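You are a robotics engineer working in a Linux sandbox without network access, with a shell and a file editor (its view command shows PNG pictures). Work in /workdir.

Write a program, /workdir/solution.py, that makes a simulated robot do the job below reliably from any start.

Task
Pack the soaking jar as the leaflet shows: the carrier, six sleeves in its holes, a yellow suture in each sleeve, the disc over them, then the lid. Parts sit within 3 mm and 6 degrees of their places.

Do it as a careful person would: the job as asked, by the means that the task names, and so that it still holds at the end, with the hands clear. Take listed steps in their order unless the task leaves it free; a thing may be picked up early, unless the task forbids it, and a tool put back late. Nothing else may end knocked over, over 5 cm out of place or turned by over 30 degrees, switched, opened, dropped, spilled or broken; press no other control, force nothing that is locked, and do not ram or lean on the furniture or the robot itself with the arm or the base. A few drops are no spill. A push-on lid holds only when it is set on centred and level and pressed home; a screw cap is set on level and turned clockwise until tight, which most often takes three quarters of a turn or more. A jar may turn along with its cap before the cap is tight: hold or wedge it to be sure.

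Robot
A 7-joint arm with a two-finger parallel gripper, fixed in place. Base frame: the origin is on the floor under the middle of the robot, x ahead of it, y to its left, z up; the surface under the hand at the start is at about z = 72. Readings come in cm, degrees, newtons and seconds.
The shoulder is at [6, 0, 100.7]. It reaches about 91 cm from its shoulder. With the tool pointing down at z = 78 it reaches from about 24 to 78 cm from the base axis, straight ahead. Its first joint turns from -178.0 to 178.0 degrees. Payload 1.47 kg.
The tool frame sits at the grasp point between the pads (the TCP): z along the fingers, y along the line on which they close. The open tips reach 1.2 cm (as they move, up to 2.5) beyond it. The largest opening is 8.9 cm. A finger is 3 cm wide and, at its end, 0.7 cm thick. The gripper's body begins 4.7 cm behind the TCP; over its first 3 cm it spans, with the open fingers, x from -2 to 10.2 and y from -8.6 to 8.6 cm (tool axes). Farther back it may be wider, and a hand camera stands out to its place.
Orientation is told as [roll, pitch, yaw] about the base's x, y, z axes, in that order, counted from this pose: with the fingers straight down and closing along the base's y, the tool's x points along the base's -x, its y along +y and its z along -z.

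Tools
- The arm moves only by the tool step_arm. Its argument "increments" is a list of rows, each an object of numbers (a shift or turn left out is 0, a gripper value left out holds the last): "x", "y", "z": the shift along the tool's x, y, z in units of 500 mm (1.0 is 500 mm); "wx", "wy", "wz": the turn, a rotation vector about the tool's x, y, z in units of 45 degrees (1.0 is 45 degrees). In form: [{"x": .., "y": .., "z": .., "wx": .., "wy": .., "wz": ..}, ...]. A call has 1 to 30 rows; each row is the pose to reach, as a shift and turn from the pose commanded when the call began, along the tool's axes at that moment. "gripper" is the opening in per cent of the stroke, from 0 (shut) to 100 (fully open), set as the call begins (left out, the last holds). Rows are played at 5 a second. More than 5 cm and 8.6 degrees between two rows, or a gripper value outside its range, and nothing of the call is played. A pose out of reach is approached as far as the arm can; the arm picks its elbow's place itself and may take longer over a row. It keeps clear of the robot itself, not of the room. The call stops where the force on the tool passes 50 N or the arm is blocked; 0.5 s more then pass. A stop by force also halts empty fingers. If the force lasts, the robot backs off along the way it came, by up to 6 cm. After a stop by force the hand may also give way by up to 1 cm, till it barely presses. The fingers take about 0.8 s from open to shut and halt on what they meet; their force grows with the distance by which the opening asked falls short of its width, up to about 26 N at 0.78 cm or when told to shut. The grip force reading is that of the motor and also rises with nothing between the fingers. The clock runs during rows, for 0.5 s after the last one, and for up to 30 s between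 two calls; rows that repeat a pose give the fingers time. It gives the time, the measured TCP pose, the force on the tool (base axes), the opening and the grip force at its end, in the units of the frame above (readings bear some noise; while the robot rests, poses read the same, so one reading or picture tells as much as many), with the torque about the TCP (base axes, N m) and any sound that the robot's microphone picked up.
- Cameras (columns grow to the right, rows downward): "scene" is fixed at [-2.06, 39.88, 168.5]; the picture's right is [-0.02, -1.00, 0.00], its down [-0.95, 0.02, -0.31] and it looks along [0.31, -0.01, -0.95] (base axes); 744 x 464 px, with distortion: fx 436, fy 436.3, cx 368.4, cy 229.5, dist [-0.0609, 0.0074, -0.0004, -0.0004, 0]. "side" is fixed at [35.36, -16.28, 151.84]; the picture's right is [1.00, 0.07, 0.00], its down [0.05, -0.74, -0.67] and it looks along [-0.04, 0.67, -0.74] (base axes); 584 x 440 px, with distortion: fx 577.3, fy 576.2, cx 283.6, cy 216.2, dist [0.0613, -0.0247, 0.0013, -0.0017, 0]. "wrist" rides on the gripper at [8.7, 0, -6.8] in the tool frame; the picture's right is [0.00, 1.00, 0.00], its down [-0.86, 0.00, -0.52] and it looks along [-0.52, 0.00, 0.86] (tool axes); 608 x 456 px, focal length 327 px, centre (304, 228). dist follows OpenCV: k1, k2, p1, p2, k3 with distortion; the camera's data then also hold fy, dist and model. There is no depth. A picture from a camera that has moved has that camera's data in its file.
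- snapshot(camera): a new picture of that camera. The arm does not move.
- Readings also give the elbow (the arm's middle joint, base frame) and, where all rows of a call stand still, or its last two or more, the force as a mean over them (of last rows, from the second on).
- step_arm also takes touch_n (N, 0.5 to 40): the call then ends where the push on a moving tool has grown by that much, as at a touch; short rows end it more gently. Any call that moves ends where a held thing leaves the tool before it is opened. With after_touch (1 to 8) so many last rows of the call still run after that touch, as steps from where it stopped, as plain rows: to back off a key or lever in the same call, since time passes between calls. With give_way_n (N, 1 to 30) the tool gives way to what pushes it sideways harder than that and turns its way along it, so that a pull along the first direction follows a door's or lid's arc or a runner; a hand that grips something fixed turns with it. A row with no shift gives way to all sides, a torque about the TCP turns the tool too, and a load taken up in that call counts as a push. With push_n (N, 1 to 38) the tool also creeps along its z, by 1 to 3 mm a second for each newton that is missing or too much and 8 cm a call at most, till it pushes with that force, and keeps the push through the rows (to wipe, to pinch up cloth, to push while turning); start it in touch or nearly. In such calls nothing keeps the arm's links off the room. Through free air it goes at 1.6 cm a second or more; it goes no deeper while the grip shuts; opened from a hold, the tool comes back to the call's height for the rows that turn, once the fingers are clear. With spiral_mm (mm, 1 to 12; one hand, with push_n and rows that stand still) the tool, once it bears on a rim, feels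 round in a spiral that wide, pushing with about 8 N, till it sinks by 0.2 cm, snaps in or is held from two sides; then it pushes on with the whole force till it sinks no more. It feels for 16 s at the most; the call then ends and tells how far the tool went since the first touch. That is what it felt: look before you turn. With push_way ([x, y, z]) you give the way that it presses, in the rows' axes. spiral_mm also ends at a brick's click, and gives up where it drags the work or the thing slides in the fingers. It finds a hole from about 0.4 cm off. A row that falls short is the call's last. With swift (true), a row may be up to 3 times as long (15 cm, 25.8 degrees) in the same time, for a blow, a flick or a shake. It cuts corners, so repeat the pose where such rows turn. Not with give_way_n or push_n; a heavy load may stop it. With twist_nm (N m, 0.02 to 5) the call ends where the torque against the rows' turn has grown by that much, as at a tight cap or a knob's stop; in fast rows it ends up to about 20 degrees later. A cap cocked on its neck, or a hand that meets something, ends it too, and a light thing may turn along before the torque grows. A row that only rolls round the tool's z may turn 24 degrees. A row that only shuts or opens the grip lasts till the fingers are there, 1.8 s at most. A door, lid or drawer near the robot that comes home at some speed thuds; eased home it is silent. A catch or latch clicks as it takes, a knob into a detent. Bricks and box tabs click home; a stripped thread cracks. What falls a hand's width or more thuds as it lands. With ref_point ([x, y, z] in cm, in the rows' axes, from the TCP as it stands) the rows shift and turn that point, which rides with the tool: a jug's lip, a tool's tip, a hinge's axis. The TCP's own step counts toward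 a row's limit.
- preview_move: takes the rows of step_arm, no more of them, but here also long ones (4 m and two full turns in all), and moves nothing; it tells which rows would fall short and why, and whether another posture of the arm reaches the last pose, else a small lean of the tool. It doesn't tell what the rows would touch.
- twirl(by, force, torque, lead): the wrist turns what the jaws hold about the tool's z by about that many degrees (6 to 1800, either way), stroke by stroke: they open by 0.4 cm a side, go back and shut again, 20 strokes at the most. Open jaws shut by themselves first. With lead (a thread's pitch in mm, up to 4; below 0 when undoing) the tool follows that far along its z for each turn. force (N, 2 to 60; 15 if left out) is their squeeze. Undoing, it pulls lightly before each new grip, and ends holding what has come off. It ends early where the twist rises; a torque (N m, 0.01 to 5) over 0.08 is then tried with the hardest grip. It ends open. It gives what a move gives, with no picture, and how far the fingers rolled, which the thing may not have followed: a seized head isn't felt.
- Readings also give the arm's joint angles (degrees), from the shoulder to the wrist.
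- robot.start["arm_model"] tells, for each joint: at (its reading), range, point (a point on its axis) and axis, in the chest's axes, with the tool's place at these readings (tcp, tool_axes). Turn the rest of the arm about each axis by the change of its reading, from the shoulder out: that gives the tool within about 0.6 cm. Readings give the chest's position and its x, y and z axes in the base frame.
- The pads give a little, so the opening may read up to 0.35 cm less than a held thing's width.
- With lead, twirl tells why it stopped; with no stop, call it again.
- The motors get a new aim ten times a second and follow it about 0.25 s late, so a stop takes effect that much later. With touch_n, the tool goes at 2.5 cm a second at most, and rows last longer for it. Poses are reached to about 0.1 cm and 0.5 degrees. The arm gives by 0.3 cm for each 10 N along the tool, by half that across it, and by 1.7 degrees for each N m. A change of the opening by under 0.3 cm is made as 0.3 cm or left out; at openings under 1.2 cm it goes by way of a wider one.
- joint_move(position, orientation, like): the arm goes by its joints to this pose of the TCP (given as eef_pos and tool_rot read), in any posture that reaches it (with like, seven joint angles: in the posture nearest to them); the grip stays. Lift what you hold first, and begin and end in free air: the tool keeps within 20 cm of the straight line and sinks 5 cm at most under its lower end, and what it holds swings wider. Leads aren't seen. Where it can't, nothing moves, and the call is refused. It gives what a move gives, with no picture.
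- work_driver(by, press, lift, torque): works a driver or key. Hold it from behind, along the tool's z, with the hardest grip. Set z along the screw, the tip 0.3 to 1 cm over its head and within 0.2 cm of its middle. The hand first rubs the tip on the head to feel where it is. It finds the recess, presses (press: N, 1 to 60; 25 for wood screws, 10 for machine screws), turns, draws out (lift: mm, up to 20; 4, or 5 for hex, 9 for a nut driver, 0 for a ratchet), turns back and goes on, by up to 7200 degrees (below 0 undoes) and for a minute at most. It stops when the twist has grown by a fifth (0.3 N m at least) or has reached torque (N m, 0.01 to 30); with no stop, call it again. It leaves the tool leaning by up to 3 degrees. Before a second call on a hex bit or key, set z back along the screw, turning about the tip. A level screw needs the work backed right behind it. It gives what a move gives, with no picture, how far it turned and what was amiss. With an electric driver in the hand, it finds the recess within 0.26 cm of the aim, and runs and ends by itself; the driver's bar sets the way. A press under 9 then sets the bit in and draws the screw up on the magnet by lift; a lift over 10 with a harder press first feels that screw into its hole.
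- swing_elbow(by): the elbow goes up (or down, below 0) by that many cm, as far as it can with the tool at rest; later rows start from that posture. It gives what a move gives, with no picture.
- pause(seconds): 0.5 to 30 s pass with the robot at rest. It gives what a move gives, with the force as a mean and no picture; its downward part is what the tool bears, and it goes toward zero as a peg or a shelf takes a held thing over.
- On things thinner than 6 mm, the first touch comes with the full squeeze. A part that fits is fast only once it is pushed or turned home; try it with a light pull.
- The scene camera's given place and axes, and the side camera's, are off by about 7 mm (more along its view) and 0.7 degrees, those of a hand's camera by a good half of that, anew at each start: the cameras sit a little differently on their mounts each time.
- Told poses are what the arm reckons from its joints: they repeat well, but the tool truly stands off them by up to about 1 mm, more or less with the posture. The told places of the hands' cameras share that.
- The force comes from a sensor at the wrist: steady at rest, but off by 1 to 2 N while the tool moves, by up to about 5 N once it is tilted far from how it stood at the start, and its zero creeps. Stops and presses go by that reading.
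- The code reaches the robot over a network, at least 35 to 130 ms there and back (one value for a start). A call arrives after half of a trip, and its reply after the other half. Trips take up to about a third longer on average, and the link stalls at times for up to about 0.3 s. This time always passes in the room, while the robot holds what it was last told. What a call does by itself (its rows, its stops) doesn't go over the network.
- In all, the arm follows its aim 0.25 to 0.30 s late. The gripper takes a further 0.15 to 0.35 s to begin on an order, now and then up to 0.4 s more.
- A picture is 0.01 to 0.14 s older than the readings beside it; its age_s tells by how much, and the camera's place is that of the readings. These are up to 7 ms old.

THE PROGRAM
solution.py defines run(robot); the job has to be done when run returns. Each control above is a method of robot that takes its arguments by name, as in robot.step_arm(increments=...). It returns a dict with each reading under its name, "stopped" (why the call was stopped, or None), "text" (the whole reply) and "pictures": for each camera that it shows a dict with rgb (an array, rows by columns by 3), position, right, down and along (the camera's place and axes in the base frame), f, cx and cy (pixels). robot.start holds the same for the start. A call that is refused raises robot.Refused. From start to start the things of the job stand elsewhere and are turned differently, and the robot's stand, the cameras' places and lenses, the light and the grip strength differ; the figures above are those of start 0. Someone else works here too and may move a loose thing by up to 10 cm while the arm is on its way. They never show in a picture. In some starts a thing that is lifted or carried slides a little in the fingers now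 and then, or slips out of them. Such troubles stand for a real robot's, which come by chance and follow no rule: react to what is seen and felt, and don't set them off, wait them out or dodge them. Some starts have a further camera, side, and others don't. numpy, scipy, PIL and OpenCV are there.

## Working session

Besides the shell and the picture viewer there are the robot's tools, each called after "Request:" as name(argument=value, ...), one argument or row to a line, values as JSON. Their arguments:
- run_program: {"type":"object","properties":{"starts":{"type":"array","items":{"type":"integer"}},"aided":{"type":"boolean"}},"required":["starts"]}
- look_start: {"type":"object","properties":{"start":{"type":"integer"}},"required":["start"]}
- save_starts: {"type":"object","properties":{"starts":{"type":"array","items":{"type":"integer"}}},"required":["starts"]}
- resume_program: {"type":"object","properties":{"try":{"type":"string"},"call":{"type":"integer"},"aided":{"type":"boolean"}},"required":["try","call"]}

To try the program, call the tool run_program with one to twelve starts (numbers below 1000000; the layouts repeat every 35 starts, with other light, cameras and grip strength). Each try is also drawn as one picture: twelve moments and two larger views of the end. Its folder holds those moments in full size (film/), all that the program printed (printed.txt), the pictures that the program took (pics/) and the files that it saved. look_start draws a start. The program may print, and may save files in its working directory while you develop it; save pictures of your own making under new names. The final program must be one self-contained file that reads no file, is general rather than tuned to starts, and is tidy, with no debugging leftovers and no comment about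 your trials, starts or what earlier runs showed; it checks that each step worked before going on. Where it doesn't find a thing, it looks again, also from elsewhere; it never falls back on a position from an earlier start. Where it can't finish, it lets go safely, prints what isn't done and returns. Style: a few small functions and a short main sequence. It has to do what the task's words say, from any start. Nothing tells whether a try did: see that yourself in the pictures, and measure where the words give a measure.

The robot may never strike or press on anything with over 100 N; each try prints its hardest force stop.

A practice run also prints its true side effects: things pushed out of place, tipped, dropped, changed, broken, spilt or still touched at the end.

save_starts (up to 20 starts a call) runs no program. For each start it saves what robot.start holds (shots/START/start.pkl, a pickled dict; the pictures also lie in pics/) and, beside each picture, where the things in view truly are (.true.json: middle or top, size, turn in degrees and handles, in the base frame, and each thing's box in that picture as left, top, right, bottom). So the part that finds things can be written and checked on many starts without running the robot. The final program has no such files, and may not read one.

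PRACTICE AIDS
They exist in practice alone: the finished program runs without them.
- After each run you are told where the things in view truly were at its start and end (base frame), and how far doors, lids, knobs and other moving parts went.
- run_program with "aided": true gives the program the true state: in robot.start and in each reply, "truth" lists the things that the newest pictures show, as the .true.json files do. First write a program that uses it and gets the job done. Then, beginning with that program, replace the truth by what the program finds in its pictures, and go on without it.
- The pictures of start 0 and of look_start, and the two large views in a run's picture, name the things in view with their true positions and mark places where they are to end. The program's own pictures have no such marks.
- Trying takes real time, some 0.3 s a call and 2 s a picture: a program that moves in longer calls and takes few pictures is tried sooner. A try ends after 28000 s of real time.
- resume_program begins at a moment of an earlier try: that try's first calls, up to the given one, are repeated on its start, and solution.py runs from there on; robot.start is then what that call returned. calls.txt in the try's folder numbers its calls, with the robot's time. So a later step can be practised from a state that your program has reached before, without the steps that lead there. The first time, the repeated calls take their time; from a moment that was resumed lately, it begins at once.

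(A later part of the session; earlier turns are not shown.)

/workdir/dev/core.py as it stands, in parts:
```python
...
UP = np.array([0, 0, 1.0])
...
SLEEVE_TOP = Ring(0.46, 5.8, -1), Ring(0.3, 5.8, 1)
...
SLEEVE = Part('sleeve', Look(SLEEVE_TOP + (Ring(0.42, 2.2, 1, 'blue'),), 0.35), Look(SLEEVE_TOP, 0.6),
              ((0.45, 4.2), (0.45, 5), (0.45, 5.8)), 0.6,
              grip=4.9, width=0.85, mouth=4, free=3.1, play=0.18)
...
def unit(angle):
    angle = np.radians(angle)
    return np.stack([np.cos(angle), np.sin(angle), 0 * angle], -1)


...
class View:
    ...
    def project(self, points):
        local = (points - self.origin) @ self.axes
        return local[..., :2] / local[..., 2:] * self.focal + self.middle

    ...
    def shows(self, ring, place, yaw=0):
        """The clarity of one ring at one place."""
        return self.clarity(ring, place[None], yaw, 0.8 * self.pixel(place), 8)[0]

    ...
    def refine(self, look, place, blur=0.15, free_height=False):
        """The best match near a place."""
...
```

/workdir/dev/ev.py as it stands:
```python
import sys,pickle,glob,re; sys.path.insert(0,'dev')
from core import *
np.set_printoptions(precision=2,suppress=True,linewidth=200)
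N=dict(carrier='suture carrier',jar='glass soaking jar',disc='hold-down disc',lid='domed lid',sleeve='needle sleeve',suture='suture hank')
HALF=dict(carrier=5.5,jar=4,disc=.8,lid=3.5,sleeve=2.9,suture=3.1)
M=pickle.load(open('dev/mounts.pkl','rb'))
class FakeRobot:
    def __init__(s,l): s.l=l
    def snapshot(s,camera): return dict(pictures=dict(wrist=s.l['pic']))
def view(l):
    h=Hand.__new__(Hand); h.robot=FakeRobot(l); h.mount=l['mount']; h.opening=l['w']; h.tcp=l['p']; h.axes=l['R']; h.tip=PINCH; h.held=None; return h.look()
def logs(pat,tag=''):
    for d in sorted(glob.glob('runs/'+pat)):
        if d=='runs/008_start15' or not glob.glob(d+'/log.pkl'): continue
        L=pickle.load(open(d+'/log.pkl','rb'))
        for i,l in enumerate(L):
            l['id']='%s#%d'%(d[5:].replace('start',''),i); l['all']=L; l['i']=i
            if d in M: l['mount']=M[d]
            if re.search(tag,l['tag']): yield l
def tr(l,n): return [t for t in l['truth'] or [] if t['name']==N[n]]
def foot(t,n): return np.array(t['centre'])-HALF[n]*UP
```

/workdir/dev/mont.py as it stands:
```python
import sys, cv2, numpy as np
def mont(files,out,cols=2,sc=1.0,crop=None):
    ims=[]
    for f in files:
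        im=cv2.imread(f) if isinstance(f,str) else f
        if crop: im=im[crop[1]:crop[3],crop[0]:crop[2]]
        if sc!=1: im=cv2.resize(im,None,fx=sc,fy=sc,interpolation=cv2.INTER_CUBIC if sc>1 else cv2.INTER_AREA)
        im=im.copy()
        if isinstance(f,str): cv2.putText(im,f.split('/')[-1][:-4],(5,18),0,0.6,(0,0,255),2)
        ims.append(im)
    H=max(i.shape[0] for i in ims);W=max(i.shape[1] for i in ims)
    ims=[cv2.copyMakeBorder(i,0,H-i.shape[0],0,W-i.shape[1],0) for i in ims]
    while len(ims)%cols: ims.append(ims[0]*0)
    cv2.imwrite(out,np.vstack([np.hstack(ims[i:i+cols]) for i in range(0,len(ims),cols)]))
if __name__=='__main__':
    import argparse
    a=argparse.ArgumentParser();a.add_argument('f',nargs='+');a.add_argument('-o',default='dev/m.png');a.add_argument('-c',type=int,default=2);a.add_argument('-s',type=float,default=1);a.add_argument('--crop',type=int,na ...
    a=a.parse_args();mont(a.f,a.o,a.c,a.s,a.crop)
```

Request:
run_program(
  starts=[11,13,25,40],
  aided=true,
)

```text
start 11: the program ran to its end; ended at 660 s after 343 calls; force stops 0; side effects: none; picture: runs/025_start11/film.png
truly, at the start (base frame, cm): suture carrier middle [34.3, 42.3, 77.5], turned 148.0 degrees; needle sleeve middle [13.6, 58.8, 75.5], turned -45.0 degrees; needle sleeve middle [15.7, 56.7, 75.5], turned -45.0 degrees; needle sleeve middle [17.8, 54.6, 75.5], turned -45.0 degrees; needle sleeve middle [19.9, 52.4, 75.5], turned -45.0 degrees; needle sleeve middle [22.0, 50.3, 75.5], turned -45.0 degrees; needle sleeve middle [24.1, 48.2, 75.5], turned -45.0 degrees; suture hank middle [41.6, 31.3, 75.7], turned -39.0 degrees; suture hank middle [43.9, 29.4, 75.7], turned -39.0 degrees; suture hank middle [46.3,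 27.5, 75.7], turned -39.0 degrees; suture hank middle [48.6, 25.6, 75.7], turned -39.0 degrees; suture hank middle [50.9, 23.7, 75.7], turned -39.0 degrees; suture hank middle [53.3, 21.9, 75.7], turned -39.0 degrees; hold-down disc middle [24.2, 66.0, 72.8], turned 154.0 degrees; glass soaking jar middle [40.3, 57.9, 76.0], turned 90.0 degrees; domed lid middle [55.5, 40.8, 75.5], turned -102.0 degrees
truly, at the end (base frame, cm): suture carrier middle [40.1, 57.9, 78.1], turned 86.0 degrees; needle sleeve middle [37.8, 59.6, 76.0], turned -26.0 degrees; needle sleeve middle [42.7, 59.2, 76.0], turned -75.0 degrees; needle sleeve middle [40.0, 55.0, 76.0], turned -75.0 degrees; needle sleeve middle [42.5, 56.3, 76.0], turned -74.0 degrees; needle sleeve middle [13.4, 59.5, 77.7], turned 90.0 degrees; needle sleeve middle [40.4, 60.8, 76.0], turned 11.0 degrees; suture hank middle [41.6, 31.3, 75.7], turned -39.0 degrees; suture hank middle [43.9, 29.4, 75.7], turned -39.0 degrees; suture hank middle [46.3, 27.5, 75.7], turned -39.0 degrees; suture hank middle [48.6, 25.6, 75.7], turned -39.0 degrees; suture hank middle [50.9, 23.7, 75.7], turned -39.0 degrees; suture hank middle [53.3, 21.9, 75.7], turned -39.0 degrees; hold-down disc middle [24.2, 66.0, 72.8], turned 154.0 degrees; glass soaking jar middle [40.3, 57.9, 76.0], turned 90.0 degrees; domed lid middle [55.5, 40.8, 75.5], turned -102.0 degrees
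  49.9 #9 c23 EVENT travel True -103.80 [-0.14 -0.12 -0.2 ]
 162.1 #18 c69 EVENT blocked sleeve [0.07 0.06 0.56]
 168.9 #18 c74 EVENT blocked sleeve [0.13 0.07 0.63]
The sleeve slipped out of the fingers.
dropped  found []
 333.0 #33 c162 EVENT straighten 49.00 26.50
 353.5 #36 c173 EVENT not there sleeve <0.07 [21.05 49.52 72.6 ] 0.2>
 477.9 #54 c232 EVENT blocked sleeve [0.06 0.09 1.54]
 483.6 #54 c236 EVENT blocked sleeve [-0.15  0.16  1.52]
 488.0 #54 c239 EVENT blocked sleeve [ 0.13 -0.04  1.52]
 495.1 #54 c244 EVENT blocked sleeve [-0.16 -0.11  1.53]
 499.5 #54 c247 EVENT blocked sleeve [0.17 0.09 1.54]
 503.9 #54 c250 EVENT blocked sleeve [ 0.12 -0.16  1.53]
 508.5 #54 c253 EVENT blocked sleeve [0.04 0.2  1.54]
 512.8 #54 c256 EVENT blocked sleeve [-0.3   0.17  1.51]
 518.5 #54 c260 EVENT blocked sleeve [ 0.34 -0.09  1.53]
 524.1 #54 c264 EVENT blocked sleeve [-0.28 -0.29  1.52]
 528.6 #54 c267 EVENT blocked sleeve [0.34 0.3  1.53]
 535.6 #54 c272 EVENT blocked sleeve [ 0.06 -0.33  1.52]
 541.3 #54 c276 EVENT blocked sleeve [-0.03  0.36  1.53]
 553.7 #56 c283 EVENT not there sleeve <0.11 [13.52 59.6  72.6 ] -0.3>
 576.3 #61 c294 EVENT not there sleeve <0.13 [13.52 59.61 72.6 ] 0.7>
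 637.1 #76 c326 EVENT straighten 48.50 48.50
cannot find or grip the sleeve
real 996 s, 85 pictures

start 13: the program ran to its end; ended at 1658 s after 891 calls; force stops 0; side effects: none; picture: runs/025_start13/film.png
truly, at the start (base frame, cm): suture carrier middle [20.4, 52.5, 77.5], turned -176.0 degrees; needle sleeve middle [0.9, 70.8, 75.5], turned -48.0 degrees; needle sleeve middle [2.9, 68.6, 75.5], turned -48.0 degrees; needle sleeve middle [4.9, 66.4, 75.5], turned -48.0 degrees; needle sleeve middle [6.9, 64.2, 75.5], turned -48.0 degrees; needle sleeve middle [9.0, 62.0, 75.5], turned -48.0 degrees; needle sleeve middle [11.0, 59.8, 75.5], turned -48.0 degrees; suture hank middle [29.7, 45.9, 75.7], turned -35.0 degrees; suture hank middle [32.2, 44.2, 75.7], turned -35.0 degrees; suture hank middle [34.7, 42.5, 75.7], turned -35.0 degrees; suture hank middle [37.1, 40.7, 75.7], turned -35.0 degrees; suture hank middle [39.6, 39.0, 75.7], turned -35.0 degrees; suture hank middle [42.0, 37.3, 75.7], turned -35.0 degrees; hold-down disc middle [17.2, 73.1, 72.8], turned 54.0 degrees; glass soaking jar middle [28.4, 65.7, 76.0], turned 133.0 degrees; domed lid middle [51.1, 48.4, 75.5], turned 179.0 degrees
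truly, at the end (base frame, cm): suture carrier middle [28.5, 65.7, 78.1], turned 145.0 degrees; needle sleeve middle [25.8, 64.5, 76.0], turned -150.0 degrees; needle sleeve middle [30.9, 64.1, 76.0], turned -129.0 degrees; needle sleeve middle [26.1, 67.4, 76.0], turned -12.0 degrees; needle sleeve middle [31.1, 67.0, 76.0], turned -62.0 degrees; needle sleeve middle [28.7, 68.6, 76.0], turned -6.0 degrees; needle sleeve middle [28.2, 62.9, 76.0], turned 168.0 degrees; suture hank middle [29.7, 45.9, 75.7], turned -35.0 degrees; suture hank middle [32.2, 44.2, 75.7], turned -35.0 degrees; suture hank middle [34.7, 42.5, 75.7], turned -35.0 degrees; suture hank middle [37.1, 40.7, 75.7], turned -35.0 degrees; suture hank middle [39.6, 39.0, 75.7], turned -35.0 degrees; suture hank middle [42.0, 37.3, 75.7], turned -35.0 degrees; hold-down disc middle [17.2, 73.1, 72.8], turned 54.0 degrees; glass soaking jar middle [28.4, 65.7, 76.0], turned 133.0 degrees; domed lid middle [51.1, 48.4, 75.5], turned 179.0 degrees
5.2, 72.4], 89)] found []
1011.4 #113 c514 EVENT travel True 70.10 [ 0.02 -0.05  0.01]
1011.4 #113 c514 EVENT straighten 70.10 70.10
1012.6 #114 c516 EVENT straighten 69.70 69.70
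1015.1 #115 c518 EVENT straighten 67.50 67.50
1114.2 #127 c563 EVENT blocked sleeve [0.12 0.03 3.14]
1116.6 #127 c565 EVENT blocked sleeve [-0.1  -0.01  3.15]
1119.0 #127 c567 EVENT blocked sleeve [ 0.09 -0.02  3.14]
1121.4 #127 c569 EVENT blocked sleeve [ 0.   -0.12  3.14]
1123.7 #127 c571 EVENT blocked sleeve [0.12 0.07 3.11]
1126.1 #127 c573 EVENT blocked sleeve [ 0.08 -0.06  3.08]
1128.4 #127 c575 EVENT blocked sleeve [0.06 0.02 3.08]
1130.8 #127 c577 EVENT blocked sleeve [-0.16  0.06  3.04]
1133.3 #127 c579 EVENT blocked sleeve [0.36 0.07 3.  ]
1135.7 #127 c581 EVENT blocked sleeve [-0.1  -0.19  2.97]
1139.4 #127 c584 EVENT blocked sleeve [0.26 0.45 2.96]
1143.1 #127 c587 EVENT blocked sleeve [ 0.25 -0.26  2.96]
1145.5 #127 c589 EVENT blocked sleeve [0.01 0.04 2.92]
the sleeve will not stay in its place
1156.7 #129 c596 EVENT not there sleeve <0.10 [ 7.6  64.93 72.6 ] 1.4>
1180.4 #133 c606 EVENT travel True 70.80 [ 0.08  0.   -0.07]
1180.4 #133 c606 EVENT straighten 70.80 70.80
1181.7 #134 c608 EVENT straighten 70.50 70.50
1184.2 #135 c610 EVENT straighten 67.10 67.10
1273.8 #147 c656 EVENT blocked sleeve [ 0.01 -0.11  2.74]
1277.4 #147 c659 EVENT blocked sleeve [-0.16  0.1   2.74]
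1282.1 #147 c663 EVENT blocked sleeve [ 0.16 -0.04  2.72]
1286.8 #147 c667 EVENT blocked sleeve [-0.15 -0.07  2.7 ]
1290.2 #147 c670 EVENT blocked sleeve [0.16 0.12 2.69]
1293.7 #147 c673 EVENT blocked sleeve [-0.   -0.16  2.67]
1299.5 #147 c678 EVENT blocked sleeve [-0.03  0.28  2.67]
1305.4 #147 c683 EVENT blocked sleeve [-0.41  0.14  2.65]
1310.1 #147 c687 EVENT blocked sleeve [ 0.35 -0.08  2.65]
1313.7 #147 c690 EVENT blocked sleeve [-0.3  -0.21  2.63]
1317.3 #147 c693 EVENT blocked sleeve [0.27 0.22 2.65]
1320.8 #147 c696 EVENT blocked sleeve [ 0.07 -0.35  2.63]
1325.5 #147 c700 EVENT blocked sleeve [-0.07  0.37  2.62]
1336.5 #149 c707 EVENT not there sleeve <0.04 [11.59 60.79 72.6 ] 0.1>
1359.8 #154 c718 EVENT straighten 69.60 69.60
1362.3 #155 c720 EVENT straighten 65.70 65.70
  OK held
1484.1 #168 c780 EVENT straighten 49.70 27.70
The sleeve slipped out of the fingers.
dropped [([16.4, 61.9, 72.4], 89)] found []
1519.7 #176 c800 EVENT straighten 69.60 69.60
1522.2 #177 c802 EVENT straighten 65.40 65.40
  OK held
1641.8 #190 c863 EVENT straighten 50.60 27.40
PACKED
real 2613 s, 193 pictures

start 25: the program ran to its end; ended at 736 s after 395 calls; force stops 0; side effects: none; picture: runs/025_start25/film.png
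truly, at the start (base frame, cm): suture carrier middle [24.9, 36.1, 77.5], turned 57.0 degrees; needle sleeve middle [7.4, 52.5, 75.5], turned -18.0 degrees; needle sleeve middle [10.3, 51.6, 75.5], turned -18.0 degrees; needle sleeve middle [13.1, 50.6, 75.5], turned -18.0 degrees; needle sleeve middle [16.0, 49.7, 75.5], turned -18.0 degrees; needle sleeve middle [18.8, 48.7, 75.5], turned -18.0 degrees; needle sleeve middle [21.7, 47.8, 75.5], turned -18.0 degrees; suture hank middle [34.7, 25.1, 75.7], turned -24.0 degrees; suture hank middle [37.4, 23.9, 75.7], turned -24.0 degrees; suture hank middle [40.1, 22.6, 75.7], turned -24.0 degrees; suture hank middle [42.8, 21.4, 75.7], turned -24.0 degrees; suture hank middle [45.6, 20.1, 75.7], turned -24.0 degrees; suture hank middle [48.3, 18.9, 75.7], turned -24.0 degrees; hold-down disc middle [23.3, 65.7, 72.8], turned -121.0 degrees; glass soaking jar middle [36.6, 49.0, 76.0], turned -117.0 degrees; domed lid middle [50.0, 31.9, 75.5], turned 48.0 degrees
truly, at the end (base frame, cm): suture carrier middle [36.4, 49.0, 78.1], turned -115.0 degrees; needle sleeve middle [33.5, 48.7, 76.0], turned 27.0 degrees; needle sleeve middle [38.1, 46.6, 76.0], turned -92.0 degrees; needle sleeve middle [27.6, 47.9, 74.9], turned -170.0 degrees; needle sleeve middle [34.7, 51.3, 76.0], turned -48.0 degrees; needle sleeve middle [39.3, 49.3, 76.0], turned -3.0 degrees; needle sleeve middle [37.6, 51.6, 76.0], turned 59.0 degrees; suture hank middle [34.7, 25.1, 75.7], turned -24.0 degrees; suture hank middle [37.4, 23.9, 75.7], turned -24.0 degrees; suture hank middle [40.1, 22.6, 75.7], turned -24.0 degrees; suture hank middle [42.8, 21.4, 75.7], turned -24.0 degrees; suture hank middle [45.6, 20.1, 75.7], turned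 -24.0 degrees; suture hank middle [48.3, 18.9, 75.7], turned -24.0 degrees; hold-down disc middle [23.3, 65.7, 72.8], turned -121.0 degrees; glass soaking jar middle [36.6, 49.0, 76.0], turned -116.0 degrees; domed lid middle [50.0, 31.9, 75.5], turned 48.0 degrees
 142.9 #18 c63 EVENT blocked sleeve [0.02 0.04 0.71]
 146.9 #18 c66 EVENT blocked sleeve [0.04 0.18 0.85]
The sleeve slipped out of the fingers.
dropped  found []
 250.2 #28 c125 EVENT slid sleeve [-0.41 -0.    0.  ]
 260.6 #28 c130 EVENT blocked sleeve [-0.05  0.02  1.37]
 266.9 #28 c135 EVENT blocked sleeve [-0.    0.26  1.07]
 271.9 #28 c139 EVENT blocked sleeve [ 0.03 -0.1   1.15]
 276.1 #28 c142 EVENT blocked sleeve [-0.16  0.1   0.73]
 281.4 #28 c146 EVENT blocked sleeve [ 0.11 -0.07  0.83]
 286.9 #28 c150 EVENT blocked sleeve [-0.14 -0.1   0.62]
 293.4 #28 c155 EVENT blocked sleeve [0.07 0.17 0.76]
 298.6 #28 c159 EVENT blocked sleeve [-0.06  0.26  0.81]
 305.0 #28 c164 EVENT blocked sleeve [ 0.18 -0.31  0.88]
 309.3 #28 c167 EVENT blocked sleeve [-0.27  0.09  0.75]
 315.6 #28 c172 EVENT blocked sleeve [ 0.33 -0.09  0.92]
 320.9 #28 c176 EVENT blocked sleeve [-0.25 -0.27  0.65]
 325.1 #28 c179 EVENT blocked sleeve [0.24 0.29 0.91]
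 339.6 #29 c187 EVENT blocked sleeve [-0.03  0.08  0.34]
 352.6 #31 c196 EVENT not there sleeve <0.05 [10.85 52.42 72.6 ] 0.7>
  OK held
The sleeve slipped out of the fingers.
dropped [([27.6, 47.9, 74.9], 0)] found []
 710.5 #88 c376 EVENT straighten 46.90 46.90
cannot find or grip the sleeve
real 1187 s, 98 pictures

start 40: the program ran to its end; ended at 918 s after 481 calls; force stops 0; side effects: none; picture: runs/025_start40/film.png
truly, at the start (base frame, cm): suture carrier middle [22.5, 46.1, 77.5], turned -93.0 degrees; needle sleeve middle [1.9, 61.9, 75.5], turned -29.0 degrees; needle sleeve middle [4.5, 60.4, 75.5], turned -29.0 degrees; needle sleeve middle [7.1, 58.9, 75.5], turned -29.0 degrees; needle sleeve middle [9.7, 57.5, 75.5], turned -29.0 degrees; needle sleeve middle [12.3, 56.0, 75.5], turned -29.0 degrees; needle sleeve middle [14.9, 54.5, 75.5], turned -29.0 degrees; suture hank middle [28.3, 36.8, 75.7], turned -41.0 degrees; suture hank middle [30.6, 34.9, 75.7], turned -41.0 degrees; suture hank middle [32.9, 32.9, 75.7], turned -41.0 degrees; suture hank middle [35.1, 30.9, 75.7], turned -41.0 degrees; suture hank middle [37.4, 29.0, 75.7], turned -41.0 degrees; suture hank middle [39.7, 27.0, 75.7], turned -41.0 degrees; hold-down disc middle [18.4, 74.8, 72.8], turned -10.0 degrees; glass soaking jar middle [32.5, 57.8, 76.0], turned -39.0 degrees; domed lid middle [44.8, 43.4, 75.5], turned -119.0 degrees
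truly, at the end (base frame, cm): suture carrier middle [32.5, 57.9, 78.1], turned -177.0 degrees; needle sleeve middle [13.0, 55.6, 77.7], turned -82.0 degrees; needle sleeve middle [35.4, 58.0, 76.0], turned -145.0 degrees; needle sleeve middle [30.9, 60.3, 76.0], turned 30.0 degrees; needle sleeve middle [34.1, 55.5, 76.0], turned 161.0 degrees; needle sleeve middle [29.6, 57.8, 76.0], turned 113.0 degrees; needle sleeve middle [33.8, 60.5, 76.0], turned -19.0 degrees; suture hank middle [28.3, 36.8, 75.7], turned -41.0 degrees; suture hank middle [30.6, 34.9, 75.7], turned -41.0 degrees; suture hank middle [32.9, 32.9, 75.7], turned -41.0 degrees; suture hank middle [35.1, 30.9, 75.7], turned -41.0 degrees; suture hank middle [37.4, 29.0, 75.7], turned -41.0 degrees; suture hank middle [39.7, 27.0, 75.7], turned -41.0 degrees; hold-down disc middle [18.4, 74.8, 72.8], turned -10.0 degrees; glass soaking jar middle [32.5, 57.8, 76.0], turned -39.0 degrees; domed lid middle [44.8, 43.4, 75.5], turned -119.0 degrees
 142.5 #18 c66 EVENT blocked sleeve [0.01 0.03 0.52]
 147.8 #18 c70 EVENT blocked sleeve [0.03 0.21 0.73]
 185.2 #21 c90 EVENT blocked sleeve [ 0.04 -0.01  0.58]
 191.9 #21 c95 EVENT blocked sleeve [-0.06  0.18  0.61]
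The sleeve slipped out of the fingers.
dropped  found []
 359.2 #39 c182 EVENT travel False 122.70 [9.3  3.19 0.01]
 359.2 #39 c182 EVENT straighten 122.70 122.70
 362.5 #40 c184 EVENT straighten 63.00 63.00
 365.0 #41 c186 EVENT straighten 56.90 56.90
  OK held
The sleeve slipped out of the fingers.
dropped [([23.4, 55.3, 72.4], 89)] found []
 527.3 #63 c268 EVENT straighten 62.10 62.10
 529.9 #64 c270 EVENT straighten 57.90 57.90
  OK held
The sleeve slipped out of the fingers.
dropped [([21.0, 55.8, 74.9], 0)] found [array([20.98, 55.81, 72.  ])]
  OK held
The sleeve slipped out of the fingers.
dropped [([18.5, 55.3, 74.9], 0)] found [array([18.48, 55.28, 72.  ])]
  OK held
The sleeve slipped out of the fingers.
dropped [([22.8, 54.6, 72.4], 89)] found []
 753.0 #93 c387 EVENT straighten 63.10 63.10
 755.5 #94 c389 EVENT straighten 58.80 58.80
  OK held
The sleeve slipped out of the fingers.
dropped [([13.1, 55.6, 77.7], 1)] found []
the sleeve will not stay in its place
 910.5 #115 c468 EVENT not there sleeve <0.56 [12.86 55.75 72.6 ] -0.5>
 916.4 #115 c470 EVENT travel False -13.40 [13.99  0.8  -1.92]
 917.2 #115 c471 EVENT travel False -13.50 [14.02  0.79 -1.95]
 918.1 #115 c472 EVENT travel False -13.50 [14.02  0.79 -1.94]
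the arm cannot reach far enough
real 1337 s, 116 pictures
```

```bash
cd /workdir && python3 - <<'E'
import sys; sys.path.insert(0,'dev')
from ev import *
from mont import mont
ims=[]
for l in logs('025*'):
    nx=l['all'][l['i']+1] if l['i']+1<len(l['all']) else None
    if 'landed' in l['tag'] or (nx and 'landed' in nx['tag']):
        J=np.array(tr(l,'jar')[0]['centre']) if tr(l,'jar') else np.zeros(3)
        T=[t for t in tr(l,'sleeve') if t['centre'][2] not in (76.0,75.5) and t['tilt']<20]
        if not T: continue
        v=view(l); c=np.array(T[0]['centre']); u=v.project(c+2.9*UP); s=v.refine(SLEEVE.near,c-2.9*UP)
        print(l['id'],c,T[0]['tilt'],'px',u,'refine at truth %.2f'%s.clarity,s.place-c+2.9*UP,[round(float(v.shows(r,s.place)),2) for r in SLEEVE_TOP])
        for a in l['notes']:
            if a[0]=='landed' and a[1][0]>.3: print('      %.2f'%a[1][0],a[1][1],'%.2f'%a[2][0],a[2][1],a[3])
        im=l['pic']['rgb'][:,:,::-1]; im=cv2.getRectSubPix(np.ascontiguousarray(im),(140,140),tuple(map(float,u))); im=cv2.resize(im,None,fx=2,fy=2,interpolation=cv2.INTER_CUBIC); cv2.putText(im,l['id'],(4,18),0,.6,(0,0,255),2); ims.append(im)
mont(ims,'dev/m.png',6)
E
```

```text
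025_11#24 [21.6 49.9 77.7] 0 px [298.9  182.11] refine at truth 0.95 [-0.    0.07 -0.  ] [0.94, 0.98]
025_11#25 [21.6 49.9 77.7] 0 px [299.46 154.79] refine at truth 0.98 [-0.03  0.07 -0.  ] [0.99, 0.98]
      0.95 [19.66 52.65 72.  ] 0.99 [19.87 52.57 72.6 ] [-0.01  0.    0.  ]
      0.94 [17.46 54.86 72.  ] 0.97 [17.76 54.7  72.6 ] [-0.01  0.    0.  ]
025_13#99 [17.6 66.3 74.9] 0 px [301.76 203.61] refine at truth 0.97 [ 0.01 -0.09 -0.  ] [0.99, 0.97]
025_13#100 [17.6 66.3 74.9] 0 px [303.34 201.38] refine at truth 0.94 [ 0.02 -0.05 -0.  ] [0.92, 0.99]
      0.97 [17.61 66.22 72.  ] 0.94 [17.62 66.25 72.  ] [0.01 0.04 0.  ]
025_13#103 [17.  64.6 74.9] 0 px [253.72 195.97] refine at truth 0.99 [-0.01 -0.04 -0.  ] [0.99, 0.98]
025_13#104 [17.  64.6 74.9] 0 px [259.85 194.84] refine at truth 0.99 [ 0.03  0.03 -0.  ] [0.99, 0.99]
      0.99 [16.99 64.56 72.  ] 0.99 [17.03 64.63 72.  ] [0.03 0.07 0.  ]
025_25#67 [27.6 47.9 74.9] 0 px [245.91 179.21] refine at truth 0.33 [-0.09 -0.02 -0.  ] [0.8, 0.18]
025_25#68 [27.6 47.9 74.9] 0 px [251.5  180.54] refine at truth 0.95 [-0.07  0.01 -0.  ] [0.97, 0.95]
025_40#78 [21.  55.8 74.9] 0 px [299.67 155.09] refine at truth 0.96 [-0.04 -0.01 -0.  ] [0.96, 0.98]
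025_40#79 [21.  55.8 74.9] 0 px [300.24 157.4 ] refine at truth 0.99 [-0.02  0.01 -0.  ] [0.99, 0.99]
      0.96 [20.96 55.79 72.  ] 0.99 [20.98 55.81 72.  ] [0.02 0.02 0.  ]
025_40#82 [18.5 55.3 74.9] 0 px [300.29 157.85] refine at truth 0.98 [-0.01 -0.02 -0.  ] [0.98, 0.98]
025_40#83 [18.5 55.3 74.9] 0 px [299.94 158.48] refine at truth 0.99 [-0.02 -0.02 -0.  ] [0.99, 0.99]
      0.98 [18.49 55.28 72.  ] 0.99 [18.48 55.28 72.  ] [-0.01 -0.    0.  ]
025_40#108 [12.9 55.7 77.7] 2 px [297.17 171.2 ] refine at truth 0.95 [ 0.08 -0.02 -0.  ] [0.95, 0.95]
025_40#109 [13.1 55.6 77.7] 1 px [299.84 146.36] refine at truth 0.99 [-0.04  0.05 -0.  ] [0.99, 0.99]
      0.35 [13.24 54.95 72.  ] 0.99 [13.06 55.65 74.8 ] [ 0.1  -0.04  0.  ]
```

View /workdir/dev/m.png

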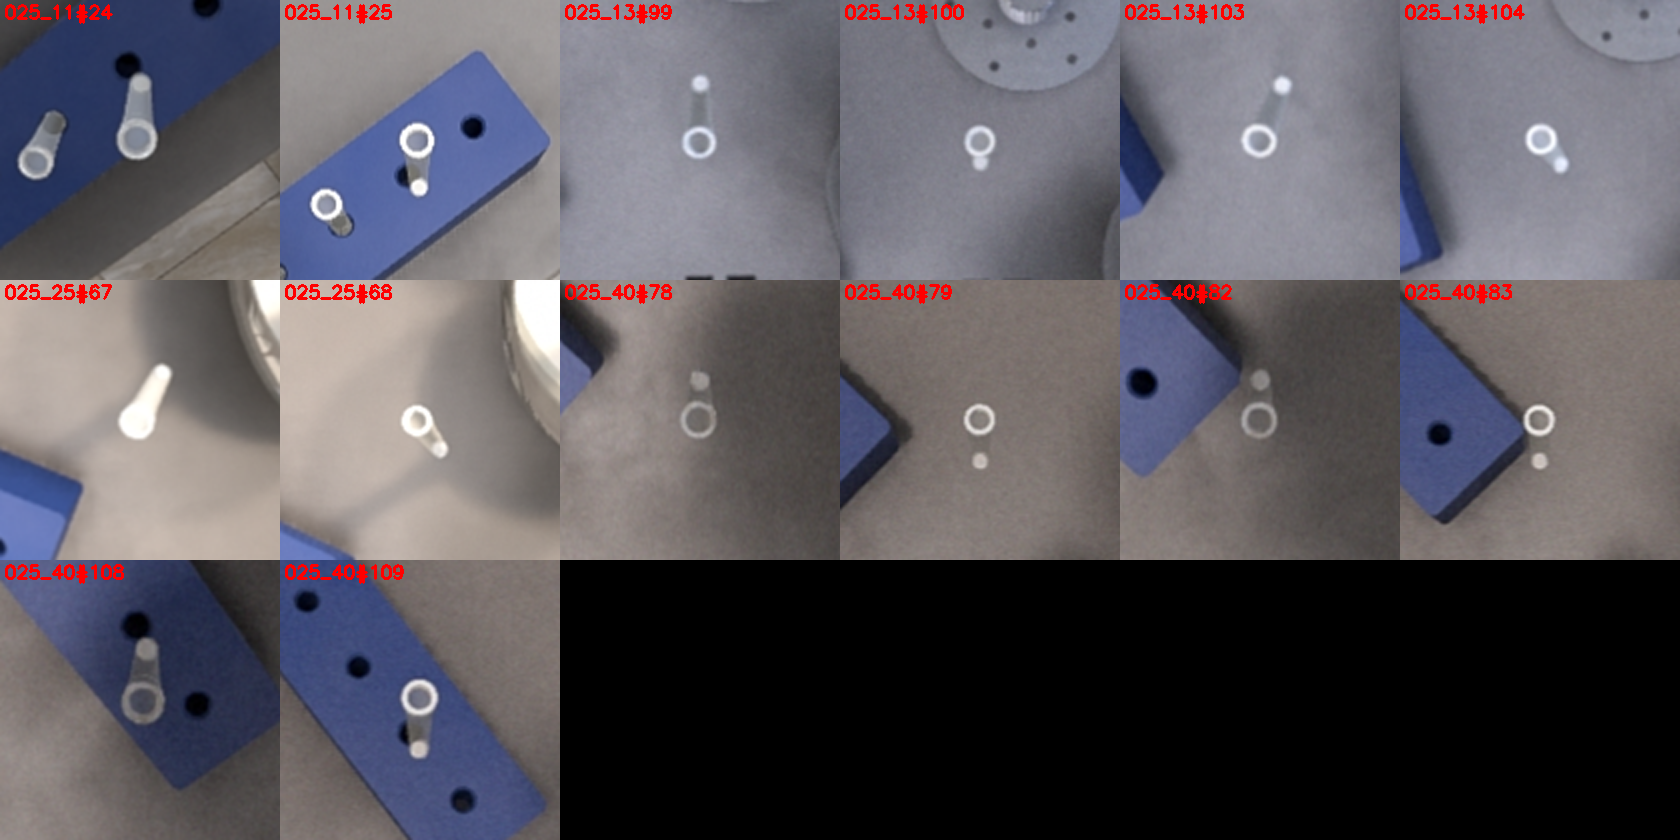

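```bash
cd /workdir && for s in 11 13 25 40; do echo == $s; grep -v "blocked\|above\|landed\|plan\|survey\| jar \|straighten" runs/025_start$s/out.txt | awk '/ hole /{p=1} p{print} /done sleeve/{p=0}' | awk '/down/{d++; if(d>2) next} / hole /{d=0} {print}' | grep -v " rod " | cut -c1-150; done
```

```text
== 11
 408.2 #50 c202 hole <0.99 [13.66 59.11 72.  ] -0.7>
 422.6 #54 c211 lying [24.54 53.73 72.  ] -45.92 0.60 0 8 -0.03 1.87
 437.6 #54 c215 touch [ 0.01 -0.    0.16] [0.0, -0.6, 0.5] -45.32 7.60
 439.0 #54 c216 gripped sleeve 0.88
 451.3 #54 c220 touch [-0.01  0.03  2.93] [-0.3, -0.6, 0.1] 24.77 7.50
 458.0 #54 c224 touch [ 0.04 -0.01  3.16] [-0.8, -0.1, 1.0] 25.80 47.00
 459.4 #54 c225 gripped sleeve 0.63
 477.9 #54 c232 down sleeve True [0.06 0.09 1.54] 0.63
 483.6 #54 c236 down sleeve True [-0.15  0.16  1.52] 0.63
 549.1 #55 c281 done sleeve 1
 617.3 #71 c315 hole <0.99 [17.87 54.78 72.  ] 0.8>
== 13
 391.4 #49 c199 hole <0.99 [10.97 59.73 72.  ] -0.7>
 404.3 #53 c208 lying [13.86 61.72 72.  ] -133.43 0.60 -0.35 0 -1.13 1.24
 420.8 #53 c213 touch [-0.06  0.1   2.1 ] [0.2, -0.3, 1.0] -133.19 0.10
 422.2 #53 c214 gripped sleeve 0.00
 439.0 #53 c220 touch [ 0.03 -0.01  0.72] [-0.1, -0.4, 0.6] -48.46 -0.40
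 441.2 #53 c221 raked [ 2.54  1.67 -2.18] [0.2, -0.3, -0.2]
 447.8 #54 c224 lying [14.51 62.28 72.  ] -135.22 -2 -0.35 0 -0.47 2.10
 466.1 #54 c229 touch [ 0.06 -0.02  0.08] [-0.2, -0.5, 0.7] -136.09 -0.00
 467.3 #54 c230 gripped sleeve 0.88
 481.9 #54 c234 touch [-0.02  0.06  2.82] [-0.2, -0.1, 0.1] 24.53 0.00
 489.0 #54 c239 touch [-0.   -0.01  3.11] [0.5, -1.2, 0.6] 26.72 36.70
 490.1 #54 c240 gripped sleeve 0.84
 506.5 #54 c247 down sleeve True [-0.02  0.11  1.98] 0.84
 511.5 #54 c251 down sleeve True [-0.12  0.05  1.95] 0.84
 569.9 #55 c295 done sleeve 1
 637.8 #70 c329 hole <0.99 [ 7.16 64.17 72.  ] -0.3>
 648.9 #73 c336 lying [14.79 53.56 72.  ] -168.00 -2 0 0 0.39 4.99
 669.8 #73 c343 touch [0.02 0.04 0.09] [0.7, -0.7, 0.5] -168.29 0.10
 671.2 #73 c344 gripped sleeve 0.80
 688.0 #73 c349 touch [-0.02  0.04  2.87] [0.8, 0.0, 0.4] 30.12 0.00
 694.1 #73 c353 touch [0.01 0.02 3.18] [1.0, -0.8, 1.0] 31.36 47.20
 695.7 #73 c354 gripped sleeve 0.80
 713.0 #73 c360 down sleeve False [ 0.08 -0.04  0.05] 0.80
 720.0 #74 c364 done sleeve 1
 813.1 #92 c412 hole <0.99 [ 7.13 64.09 72.  ] -0.5>
 826.3 #96 c421 lying [13.97 67.47 72.  ] -144.43 -2 0.35 0 0.40 5.14
 846.2 #96 c427 touch [-0.01  0.01  0.07] [0.5, -0.5, 0.8] -145.77 -0.20
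 847.6 #96 c428 gripped sleeve 0.84
 863.8 #96 c433 touch [0.02 0.06 2.85] [0.6, 0.4, 0.2] 29.82 0.10
 870.2 #96 c437 touch [-0.05  0.01  3.16] [0.7, -0.7, 0.0] 30.69 46.60
 871.4 #96 c438 gripped sleeve 0.84
 890.5 #96 c446 down sleeve False [-0.01 -0.01  0.06] 0.80
 897.4 #97 c450 done sleeve 1
1048.8 #123 c535 hole <0.99 [ 7.09 64.11 72.  ] -0.4>
1061.9 #127 c544 lying [15.09 65.19 72.  ] -107.01 -3.70 0.35 0 0.28 -2.06
1078.4 #127 c548 touch [ 0.01 -0.01  0.06] [0.4, -0.2, 0.2] -110.08 -0.00
1079.8 #127 c549 gripped sleeve 0.84
1093.7 #127 c553 touch [-0.01  0.02  2.87] [0.6, 0.1, 0.2] 29.76 0.00
1102.4 #127 c559 touch [ 0.1  -0.03  3.12] [1.1, -1.2, 0.7] 30.65 40.90
1103.8 #127 c560 gripped sleeve 0.84
1114.2 #127 c563 down sleeve True [0.12 0.03 3.14] 0.84
1116.6 #127 c565 down sleeve True [-0.1  -0.01  3.15] 0.84
1153.3 #128 c594 done sleeve 1
1215.4 #143 c627 hole <0.99 [11.33 59.69 72.  ] 0.1>
1228.5 #147 c636 lying [ 9.29 68.47 72.  ] 61.32 -2 0.35 0 -0.18 2.39
1241.3 #147 c641 touch [-0.    0.01  0.1 ] [0.6, -0.9, 0.1] 62.97 0.20
1242.7 #147 c642 gripped sleeve 0.80
1253.7 #147 c646 touch [0.05 0.06 2.84] [0.8, -0.7, -0.5] 25.05 0.10
1262.2 #147 c652 touch [-0.06 -0.06  2.76] [1.3, -1.3, -0.4] 25.88 33.50
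1263.4 #147 c653 gripped sleeve 0.84
1273.8 #147 c656 down sleeve True [ 0.01 -0.11  2.74] 0.84
1277.4 #147 c659 down sleeve True [-0.16  0.1   2.74] 0.84
1333.1 #148 c705 done sleeve 1
1392.8 #163 c737 hole <0.99 [11.81 60.02 72.  ] 0.1>
1404.0 #166 c744 lying [11.14 56.01 72.  ] 118.75 0.60 -0.35 0 -0.66 1.47
1416.8 #166 c748 touch [-0.01 -0.01  0.09] [0.8, -0.6, -0.7] 118.07 0.10
1418.2 #166 c749 gripped sleeve 0.68
1430.7 #166 c753 touch [-0.03  0.01  2.85] [1.0, -0.4, -1.0] 25.20 -0.10
1437.2 #166 c757 touch [ 0.02 -0.02  3.17] [0.7, -1.2, -0.8] 25.86 46.90
1438.4 #166 c758 gripped sleeve 0.80
1457.8 #166 c766 down sleeve False [-0.03 -0.02 -0.01] 0.80
1465.1 #167 c770 done sleeve 1
1551.6 #185 c819 hole <0.99 [11.7  59.99 72.  ] -0.4>
1562.7 #188 c826 lying [16.43 61.87 72.  ] 77.27 -3.70 -0.35 0 -0.65 0.14
1576.4 #188 c831 touch [0.05 0.03 0.1 ] [0.0, -0.9, -0.3] 80.39 0.00
1577.6 #188 c832 gripped sleeve 0.84
1591.2 #188 c838 touch [0.05 0.04 2.88] [0.6, -0.5, -0.4] 25.28 0.30
1597.5 #188 c842 touch [-0.07  0.02  3.16] [0.4, -0.8, -0.5] 25.56 46.90
1598.7 #188 c843 gripped sleeve 0.80
1615.4 #188 c849 down sleeve False [0.03 0.01 0.05] 0.80
1622.2 #189 c853 done sleeve 1
== 25
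 521.0 #60 c281 hole <0.99 [17.92 47.4  72.  ] 0.6>
 534.7 #64 c290 lying [33.32 59.16 72.  ] -158.01 -2 0.35 8 -0.07 14.07
 555.8 #64 c297 touch [-0.07  0.09  0.13] [-0.8, -0.4, 0.1] -158.81 7.90
 557.0 #64 c298 gripped sleeve 0.84
 571.6 #64 c302 touch [-0.01  0.04  2.92] [-0.2, 0.2, -0.4] -0.21 7.90
 578.7 #64 c307 touch [0.04 0.01 3.13] [-0.6, 0.3, 0.3] -0.35 47.20
 580.0 #64 c308 gripped sleeve 0.80
 597.0 #64 c314 down sleeve False [-0.01 -0.07 -0.06] 0.80
 603.7 #65 c318 done sleeve 1
 691.9 #83 c365 hole <1.00 [17.86 47.4  72.  ] 0.0>
== 40
 398.2 #49 c203 hole <0.99 [15.  54.5 72. ] -0.1>
 411.1 #53 c212 lying [11.51 65.46 72.  ] -65.30 -2 0 0 0.46 5.58
 427.7 #53 c217 touch [0.   0.08 0.09] [0.7, 0.3, 0.1] -66.89 -0.40
 429.1 #53 c218 gripped sleeve 0.80
 440.7 #53 c222 touch [ 0.   -0.01  2.84] [0.7, 0.5, 0.4] -0.02 -0.70
 447.1 #53 c226 touch [0.06 0.06 3.1 ] [1.4, 1.8, -1.4] 0.06 47.00
 448.3 #53 c227 gripped sleeve 0.80
 464.4 #53 c233 down sleeve False [ 0.   -0.01  0.05] 0.80
 471.2 #54 c237 done sleeve 1
 563.4 #72 c287 hole <0.99 [15.01 54.58 72.  ] -0.6>
 574.2 #75 c294 lying [23.47 55.38 72.  ] 85.36 0.60 0 0 0.14 6.23
 587.0 #75 c298 touch [0.03 0.   0.03] [0.6, -0.2, 0.3] 84.75 0.00
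 588.4 #75 c299 gripped sleeve 0.68
 601.8 #75 c304 touch [0.02 0.03 2.87] [0.4, 0.0, -0.4] 0.09 0.00
 608.8 #75 c308 touch [ 0.   -0.02  3.1 ] [1.2, 2.1, -1.8] 0.13 46.90
 610.0 #75 c309 gripped sleeve 0.80
 625.1 #75 c314 down sleeve False [ 0.01 -0.    0.01] 0.80
 631.8 #76 c318 done sleeve 1
 789.8 #102 c406 hole <0.99 [12.47 56.06 72.  ] 0.5>
 800.5 #105 c413 lying [22.78 54.7  72.  ] 102.23 -0.50 0 0 0.28 -0.15
 814.7 #105 c418 touch [0.03 0.05 0.07] [1.0, 0.0, 0.4] 102.86 -0.50
 816.1 #105 c419 gripped sleeve 0.76
 828.9 #105 c423 touch [0.   0.02 2.87] [0.9, 0.2, -0.1] -0.31 -0.50
 835.1 #105 c427 touch [-0.07  0.05  3.1 ] [0.8, 1.8, -1.6] 0.38 47.20
 836.3 #105 c428 gripped sleeve 0.80
 850.0 #105 c432 down sleeve False [ 0.   -0.01  0.06] 0.80
 856.6 #106 c436 done sleeve 1
```

```bash
cd /workdir && sed -n '/^c234 /,/^c241 /p;/^c553 /,/^c560 /p;/^c646 /,/^c653 /p;/^c349 /,/^c354 /p' runs/025_start13/joints.txt | cut -c1-170; sed -n '236,237p' runs/025_start13/calls.txt | cut -c1-300; grep " rod " runs/025_start11/out.txt | cut -c1-170; python3 - <<'E'
import sys; sys.path.insert(0,'dev')
from ev import *
from mont import mont
ims=[]
for l in logs('025*','lying'):
    v=view(l); T=[t for t in tr(l,'sleeve') if t['tilt']>30]
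    t=T[0]; u=v.project(np.array(t['centre'])); r=[a for a in l['notes'] if a[0]=='rod'][0]
    im=l['pic']['rgb'][:,:,::-1]; im=cv2.getRectSubPix(np.ascontiguousarray(im),(140,140),tuple(map(float,u))); im=cv2.resize(im,None,fx=2,fy=2,interpolation=cv2.INTER_CUBIC); cv2.putText(im,l['id']+' %.2f'%r[4],(4,18),0,.6,(0,0,255),2)
    f=(v.project(r[1][0]+3.3*unit(r[1][1]))-u)*2+140; cv2.circle(im,tuple(map(int,f)),4,(0,255,0),1); ims.append(im)
mont(ims,'dev/m.png',6)
E
```

```text
c234 step_arm [90.0, 37.6, -5.9, 97.7, 5.2, 45.0, -28.2] [6.5, 22.0, 120.72] [11.24, 58.99, 77.27] [-0.2, -0.1, 0.1]
c235 step_arm [90.0, 37.4, -6.0, 97.9, 5.2, 44.9, -28.3] [6.51, 21.88, 120.79] [11.24, 58.92, 77.31] [-0.3, -0.3, 0.4]
c236 step_arm [40.3, 38.0, 46.9, 128.4, 35.9, -9.9, -75.1] [19.39, 16.41, 121.6] [11.73, 56.95, 77.75] [-0.5, -1.6, 0.3]
c237 step_arm [40.5, 36.9, 46.1, 127.7, 36.0, -7.2, -74.7] [19.11, 16.21, 121.91] [11.87, 57.09, 78.11] [0.1, -0.2, -0.3]
c238 step_arm [39.2, 37.5, 47.5, 128.3, 35.8, -8.2, -75.0] [19.51, 16.11, 121.8] [11.77, 56.97, 78.17] [0.3, -0.6, -0.2]
c239 step_arm [39.7, 38.2, 47.2, 128.3, 35.4, -9.3, -75.1] [19.61, 16.31, 121.49] [11.75, 56.94, 77.73] [0.5, -1.2, 0.6]
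c240 step_arm [39.7, 38.2, 47.2, 128.3, 35.4, -9.3, -75.1] [19.61, 16.31, 121.49] [11.75, 56.94, 77.73] [0.5, -0.7, -0.1]
c241 step_arm [36.8, 19.3, 48.6, 129.3, 37.2, 6.8, -67.5] [14.0, 10.91, 127.22] [11.78, 56.92, 87.5] [0.3, -0.5, -0.1]
c349 step_arm [83.9, 45.2, 6.1, 84.2, -5.5, 51.0, -27.4] [8.01, 24.42, 117.59] [7.59, 63.41, 77.33] [0.8, 0.0, 0.4]
c350 step_arm [83.9, 45.2, 6.1, 84.2, -5.5, 51.0, -27.4] [8.01, 24.42, 117.59] [7.59, 63.4, 77.32] [0.6, 0.0, 0.1]
c351 step_arm [32.8, 53.5, 53.1, 123.5, 5.9, -12.4, -64.8] [25.1, 17.33, 115.61] [8.62, 61.46, 78.01] [0.6, -0.7, 0.2]
c352 step_arm [32.5, 53.7, 53.2, 123.3, 5.6, -11.8, -65.1] [25.2, 17.2, 115.49] [8.63, 61.48, 78.0] [0.6, -0.5, 0.0]
c353 step_arm [32.7, 54.2, 53.0, 123.1, 5.3, -12.0, -65.2] [25.29, 17.38, 115.29] [8.64, 61.49, 77.65] [1.0, -0.8, 1.0]
c354 step_arm [32.7, 54.2, 53.0, 123.1, 5.3, -12.0, -65.2] [25.29, 17.38, 115.29] [8.64, 61.49, 77.65] [0.6, -0.5, 0.4]
c553 step_arm [97.8, 42.8, -12.5, 89.3, 11.2, 49.1, -37.6] [3.89, 23.6, 118.68] [8.32, 61.86, 77.32] [0.6, 0.1, 0.2]
c554 step_arm [97.8, 42.8, -12.5, 89.3, 11.2, 49.1, -37.6] [3.89, 23.6, 118.68] [8.33, 61.85, 77.31] [0.4, -0.3, -0.5]
c555 step_arm [49.4, 41.8, 43.9, 115.6, 56.4, -0.7, -100.1] [17.79, 19.3, 119.99] [7.01, 61.49, 78.19] [-9.7, 1.7, 4.3]
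c556 step_arm [49.3, 41.6, 42.6, 115.7, 56.4, -0.8, -99.8] [17.92, 19.3, 120.08] [8.43, 61.32, 77.72] [1.4, -0.8, 1.5]
c557 step_arm [49.1, 42.5, 44.9, 115.9, 56.6, -2.7, -100.5] [17.99, 19.5, 119.8] [6.9, 61.52, 77.94] [0.7, -0.5, -0.5]
c558 step_arm [49.0, 42.2, 44.4, 115.7, 56.2, -1.2, -100.3] [18.02, 19.31, 119.91] [7.05, 61.56, 78.08] [0.9, -0.4, -0.4]
c559 step_arm [48.3, 43.2, 45.4, 115.8, 56.4, -2.6, -100.9] [18.3, 19.5, 119.5] [7.1, 61.45, 77.69] [1.1, -1.2, 0.7]
c560 step_arm [48.3, 43.2, 45.5, 115.9, 56.5, -2.7, -100.9] [18.3, 19.5, 119.5] [7.01, 61.42, 77.7] [0.9, -0.8, -0.3]
c646 step_arm [96.3, 38.2, -13.8, 97.7, 12.0, 45.5, -33.0] [4.81, 22.09, 120.61] [11.69, 58.9, 77.3] [0.8, -0.7, -0.5]
c647 step_arm [96.3, 38.2, -13.8, 97.7, 12.0, 45.5, -33.0] [4.81, 22.09, 120.61] [11.69, 58.9, 77.3] [0.8, -0.5, -0.6]
c648 step_arm [52.9, 32.8, 35.1, 123.7, 53.3, -2.0, -85.3] [15.3, 17.31, 123.0] [12.12, 57.2, 77.72] [-0.5, -0.4, -1.4]
c649 step_arm [53.6, 31.8, 34.4, 123.9, 53.0, -1.3, -84.4] [15.01, 17.2, 123.29] [12.1, 57.27, 78.17] [1.4, -0.7, -1.0]
c650 step_arm [53.1, 31.9, 34.4, 123.7, 52.7, -0.4, -84.6] [15.12, 17.09, 123.29] [12.15, 57.27, 78.17] [1.1, -0.8, -0.9]
c651 step_arm [52.8, 31.8, 34.7, 123.9, 52.8, -0.5, -84.8] [15.2, 17.0, 123.31] [12.15, 57.18, 78.15] [1.1, -1.1, -0.9]
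c652 step_arm [52.1, 33.5, 35.9, 123.7, 53.1, -2.3, -85.3] [15.73, 17.41, 122.8] [12.08, 57.15, 77.41] [1.3, -1.3, -0.4]
c653 step_arm [52.1, 33.3, 35.9, 123.8, 53.1, -2.2, -85.3] [15.61, 17.39, 122.88] [12.09, 57.15, 77.5] [1.0, -0.9, 1.7]
236 485.2 s step_arm
237 486.3 s step_arm
 420.2 #53 c209 rod (array([23.97, 54.01, 72.  ]), np.float64(15.797296402266749)) 6.47 0.95 0.01 1431
 420.2 #53 c209 rod (array([57.48, 45.6 , 72.  ]), np.float64(159.12310286066332)) 5.29 0.94 -0.30 769
 422.6 #54 c211 rod (array([24.54, 53.73, 72.  ]), np.float64(25.036523971439653)) 5.77 0.91 0.04 1070
 632.1 #75 c324 rod (array([48.07, 80.56, 72.  ]), np.float64(-61.73944687731923)) 6.17 0.84 0.19 790
```

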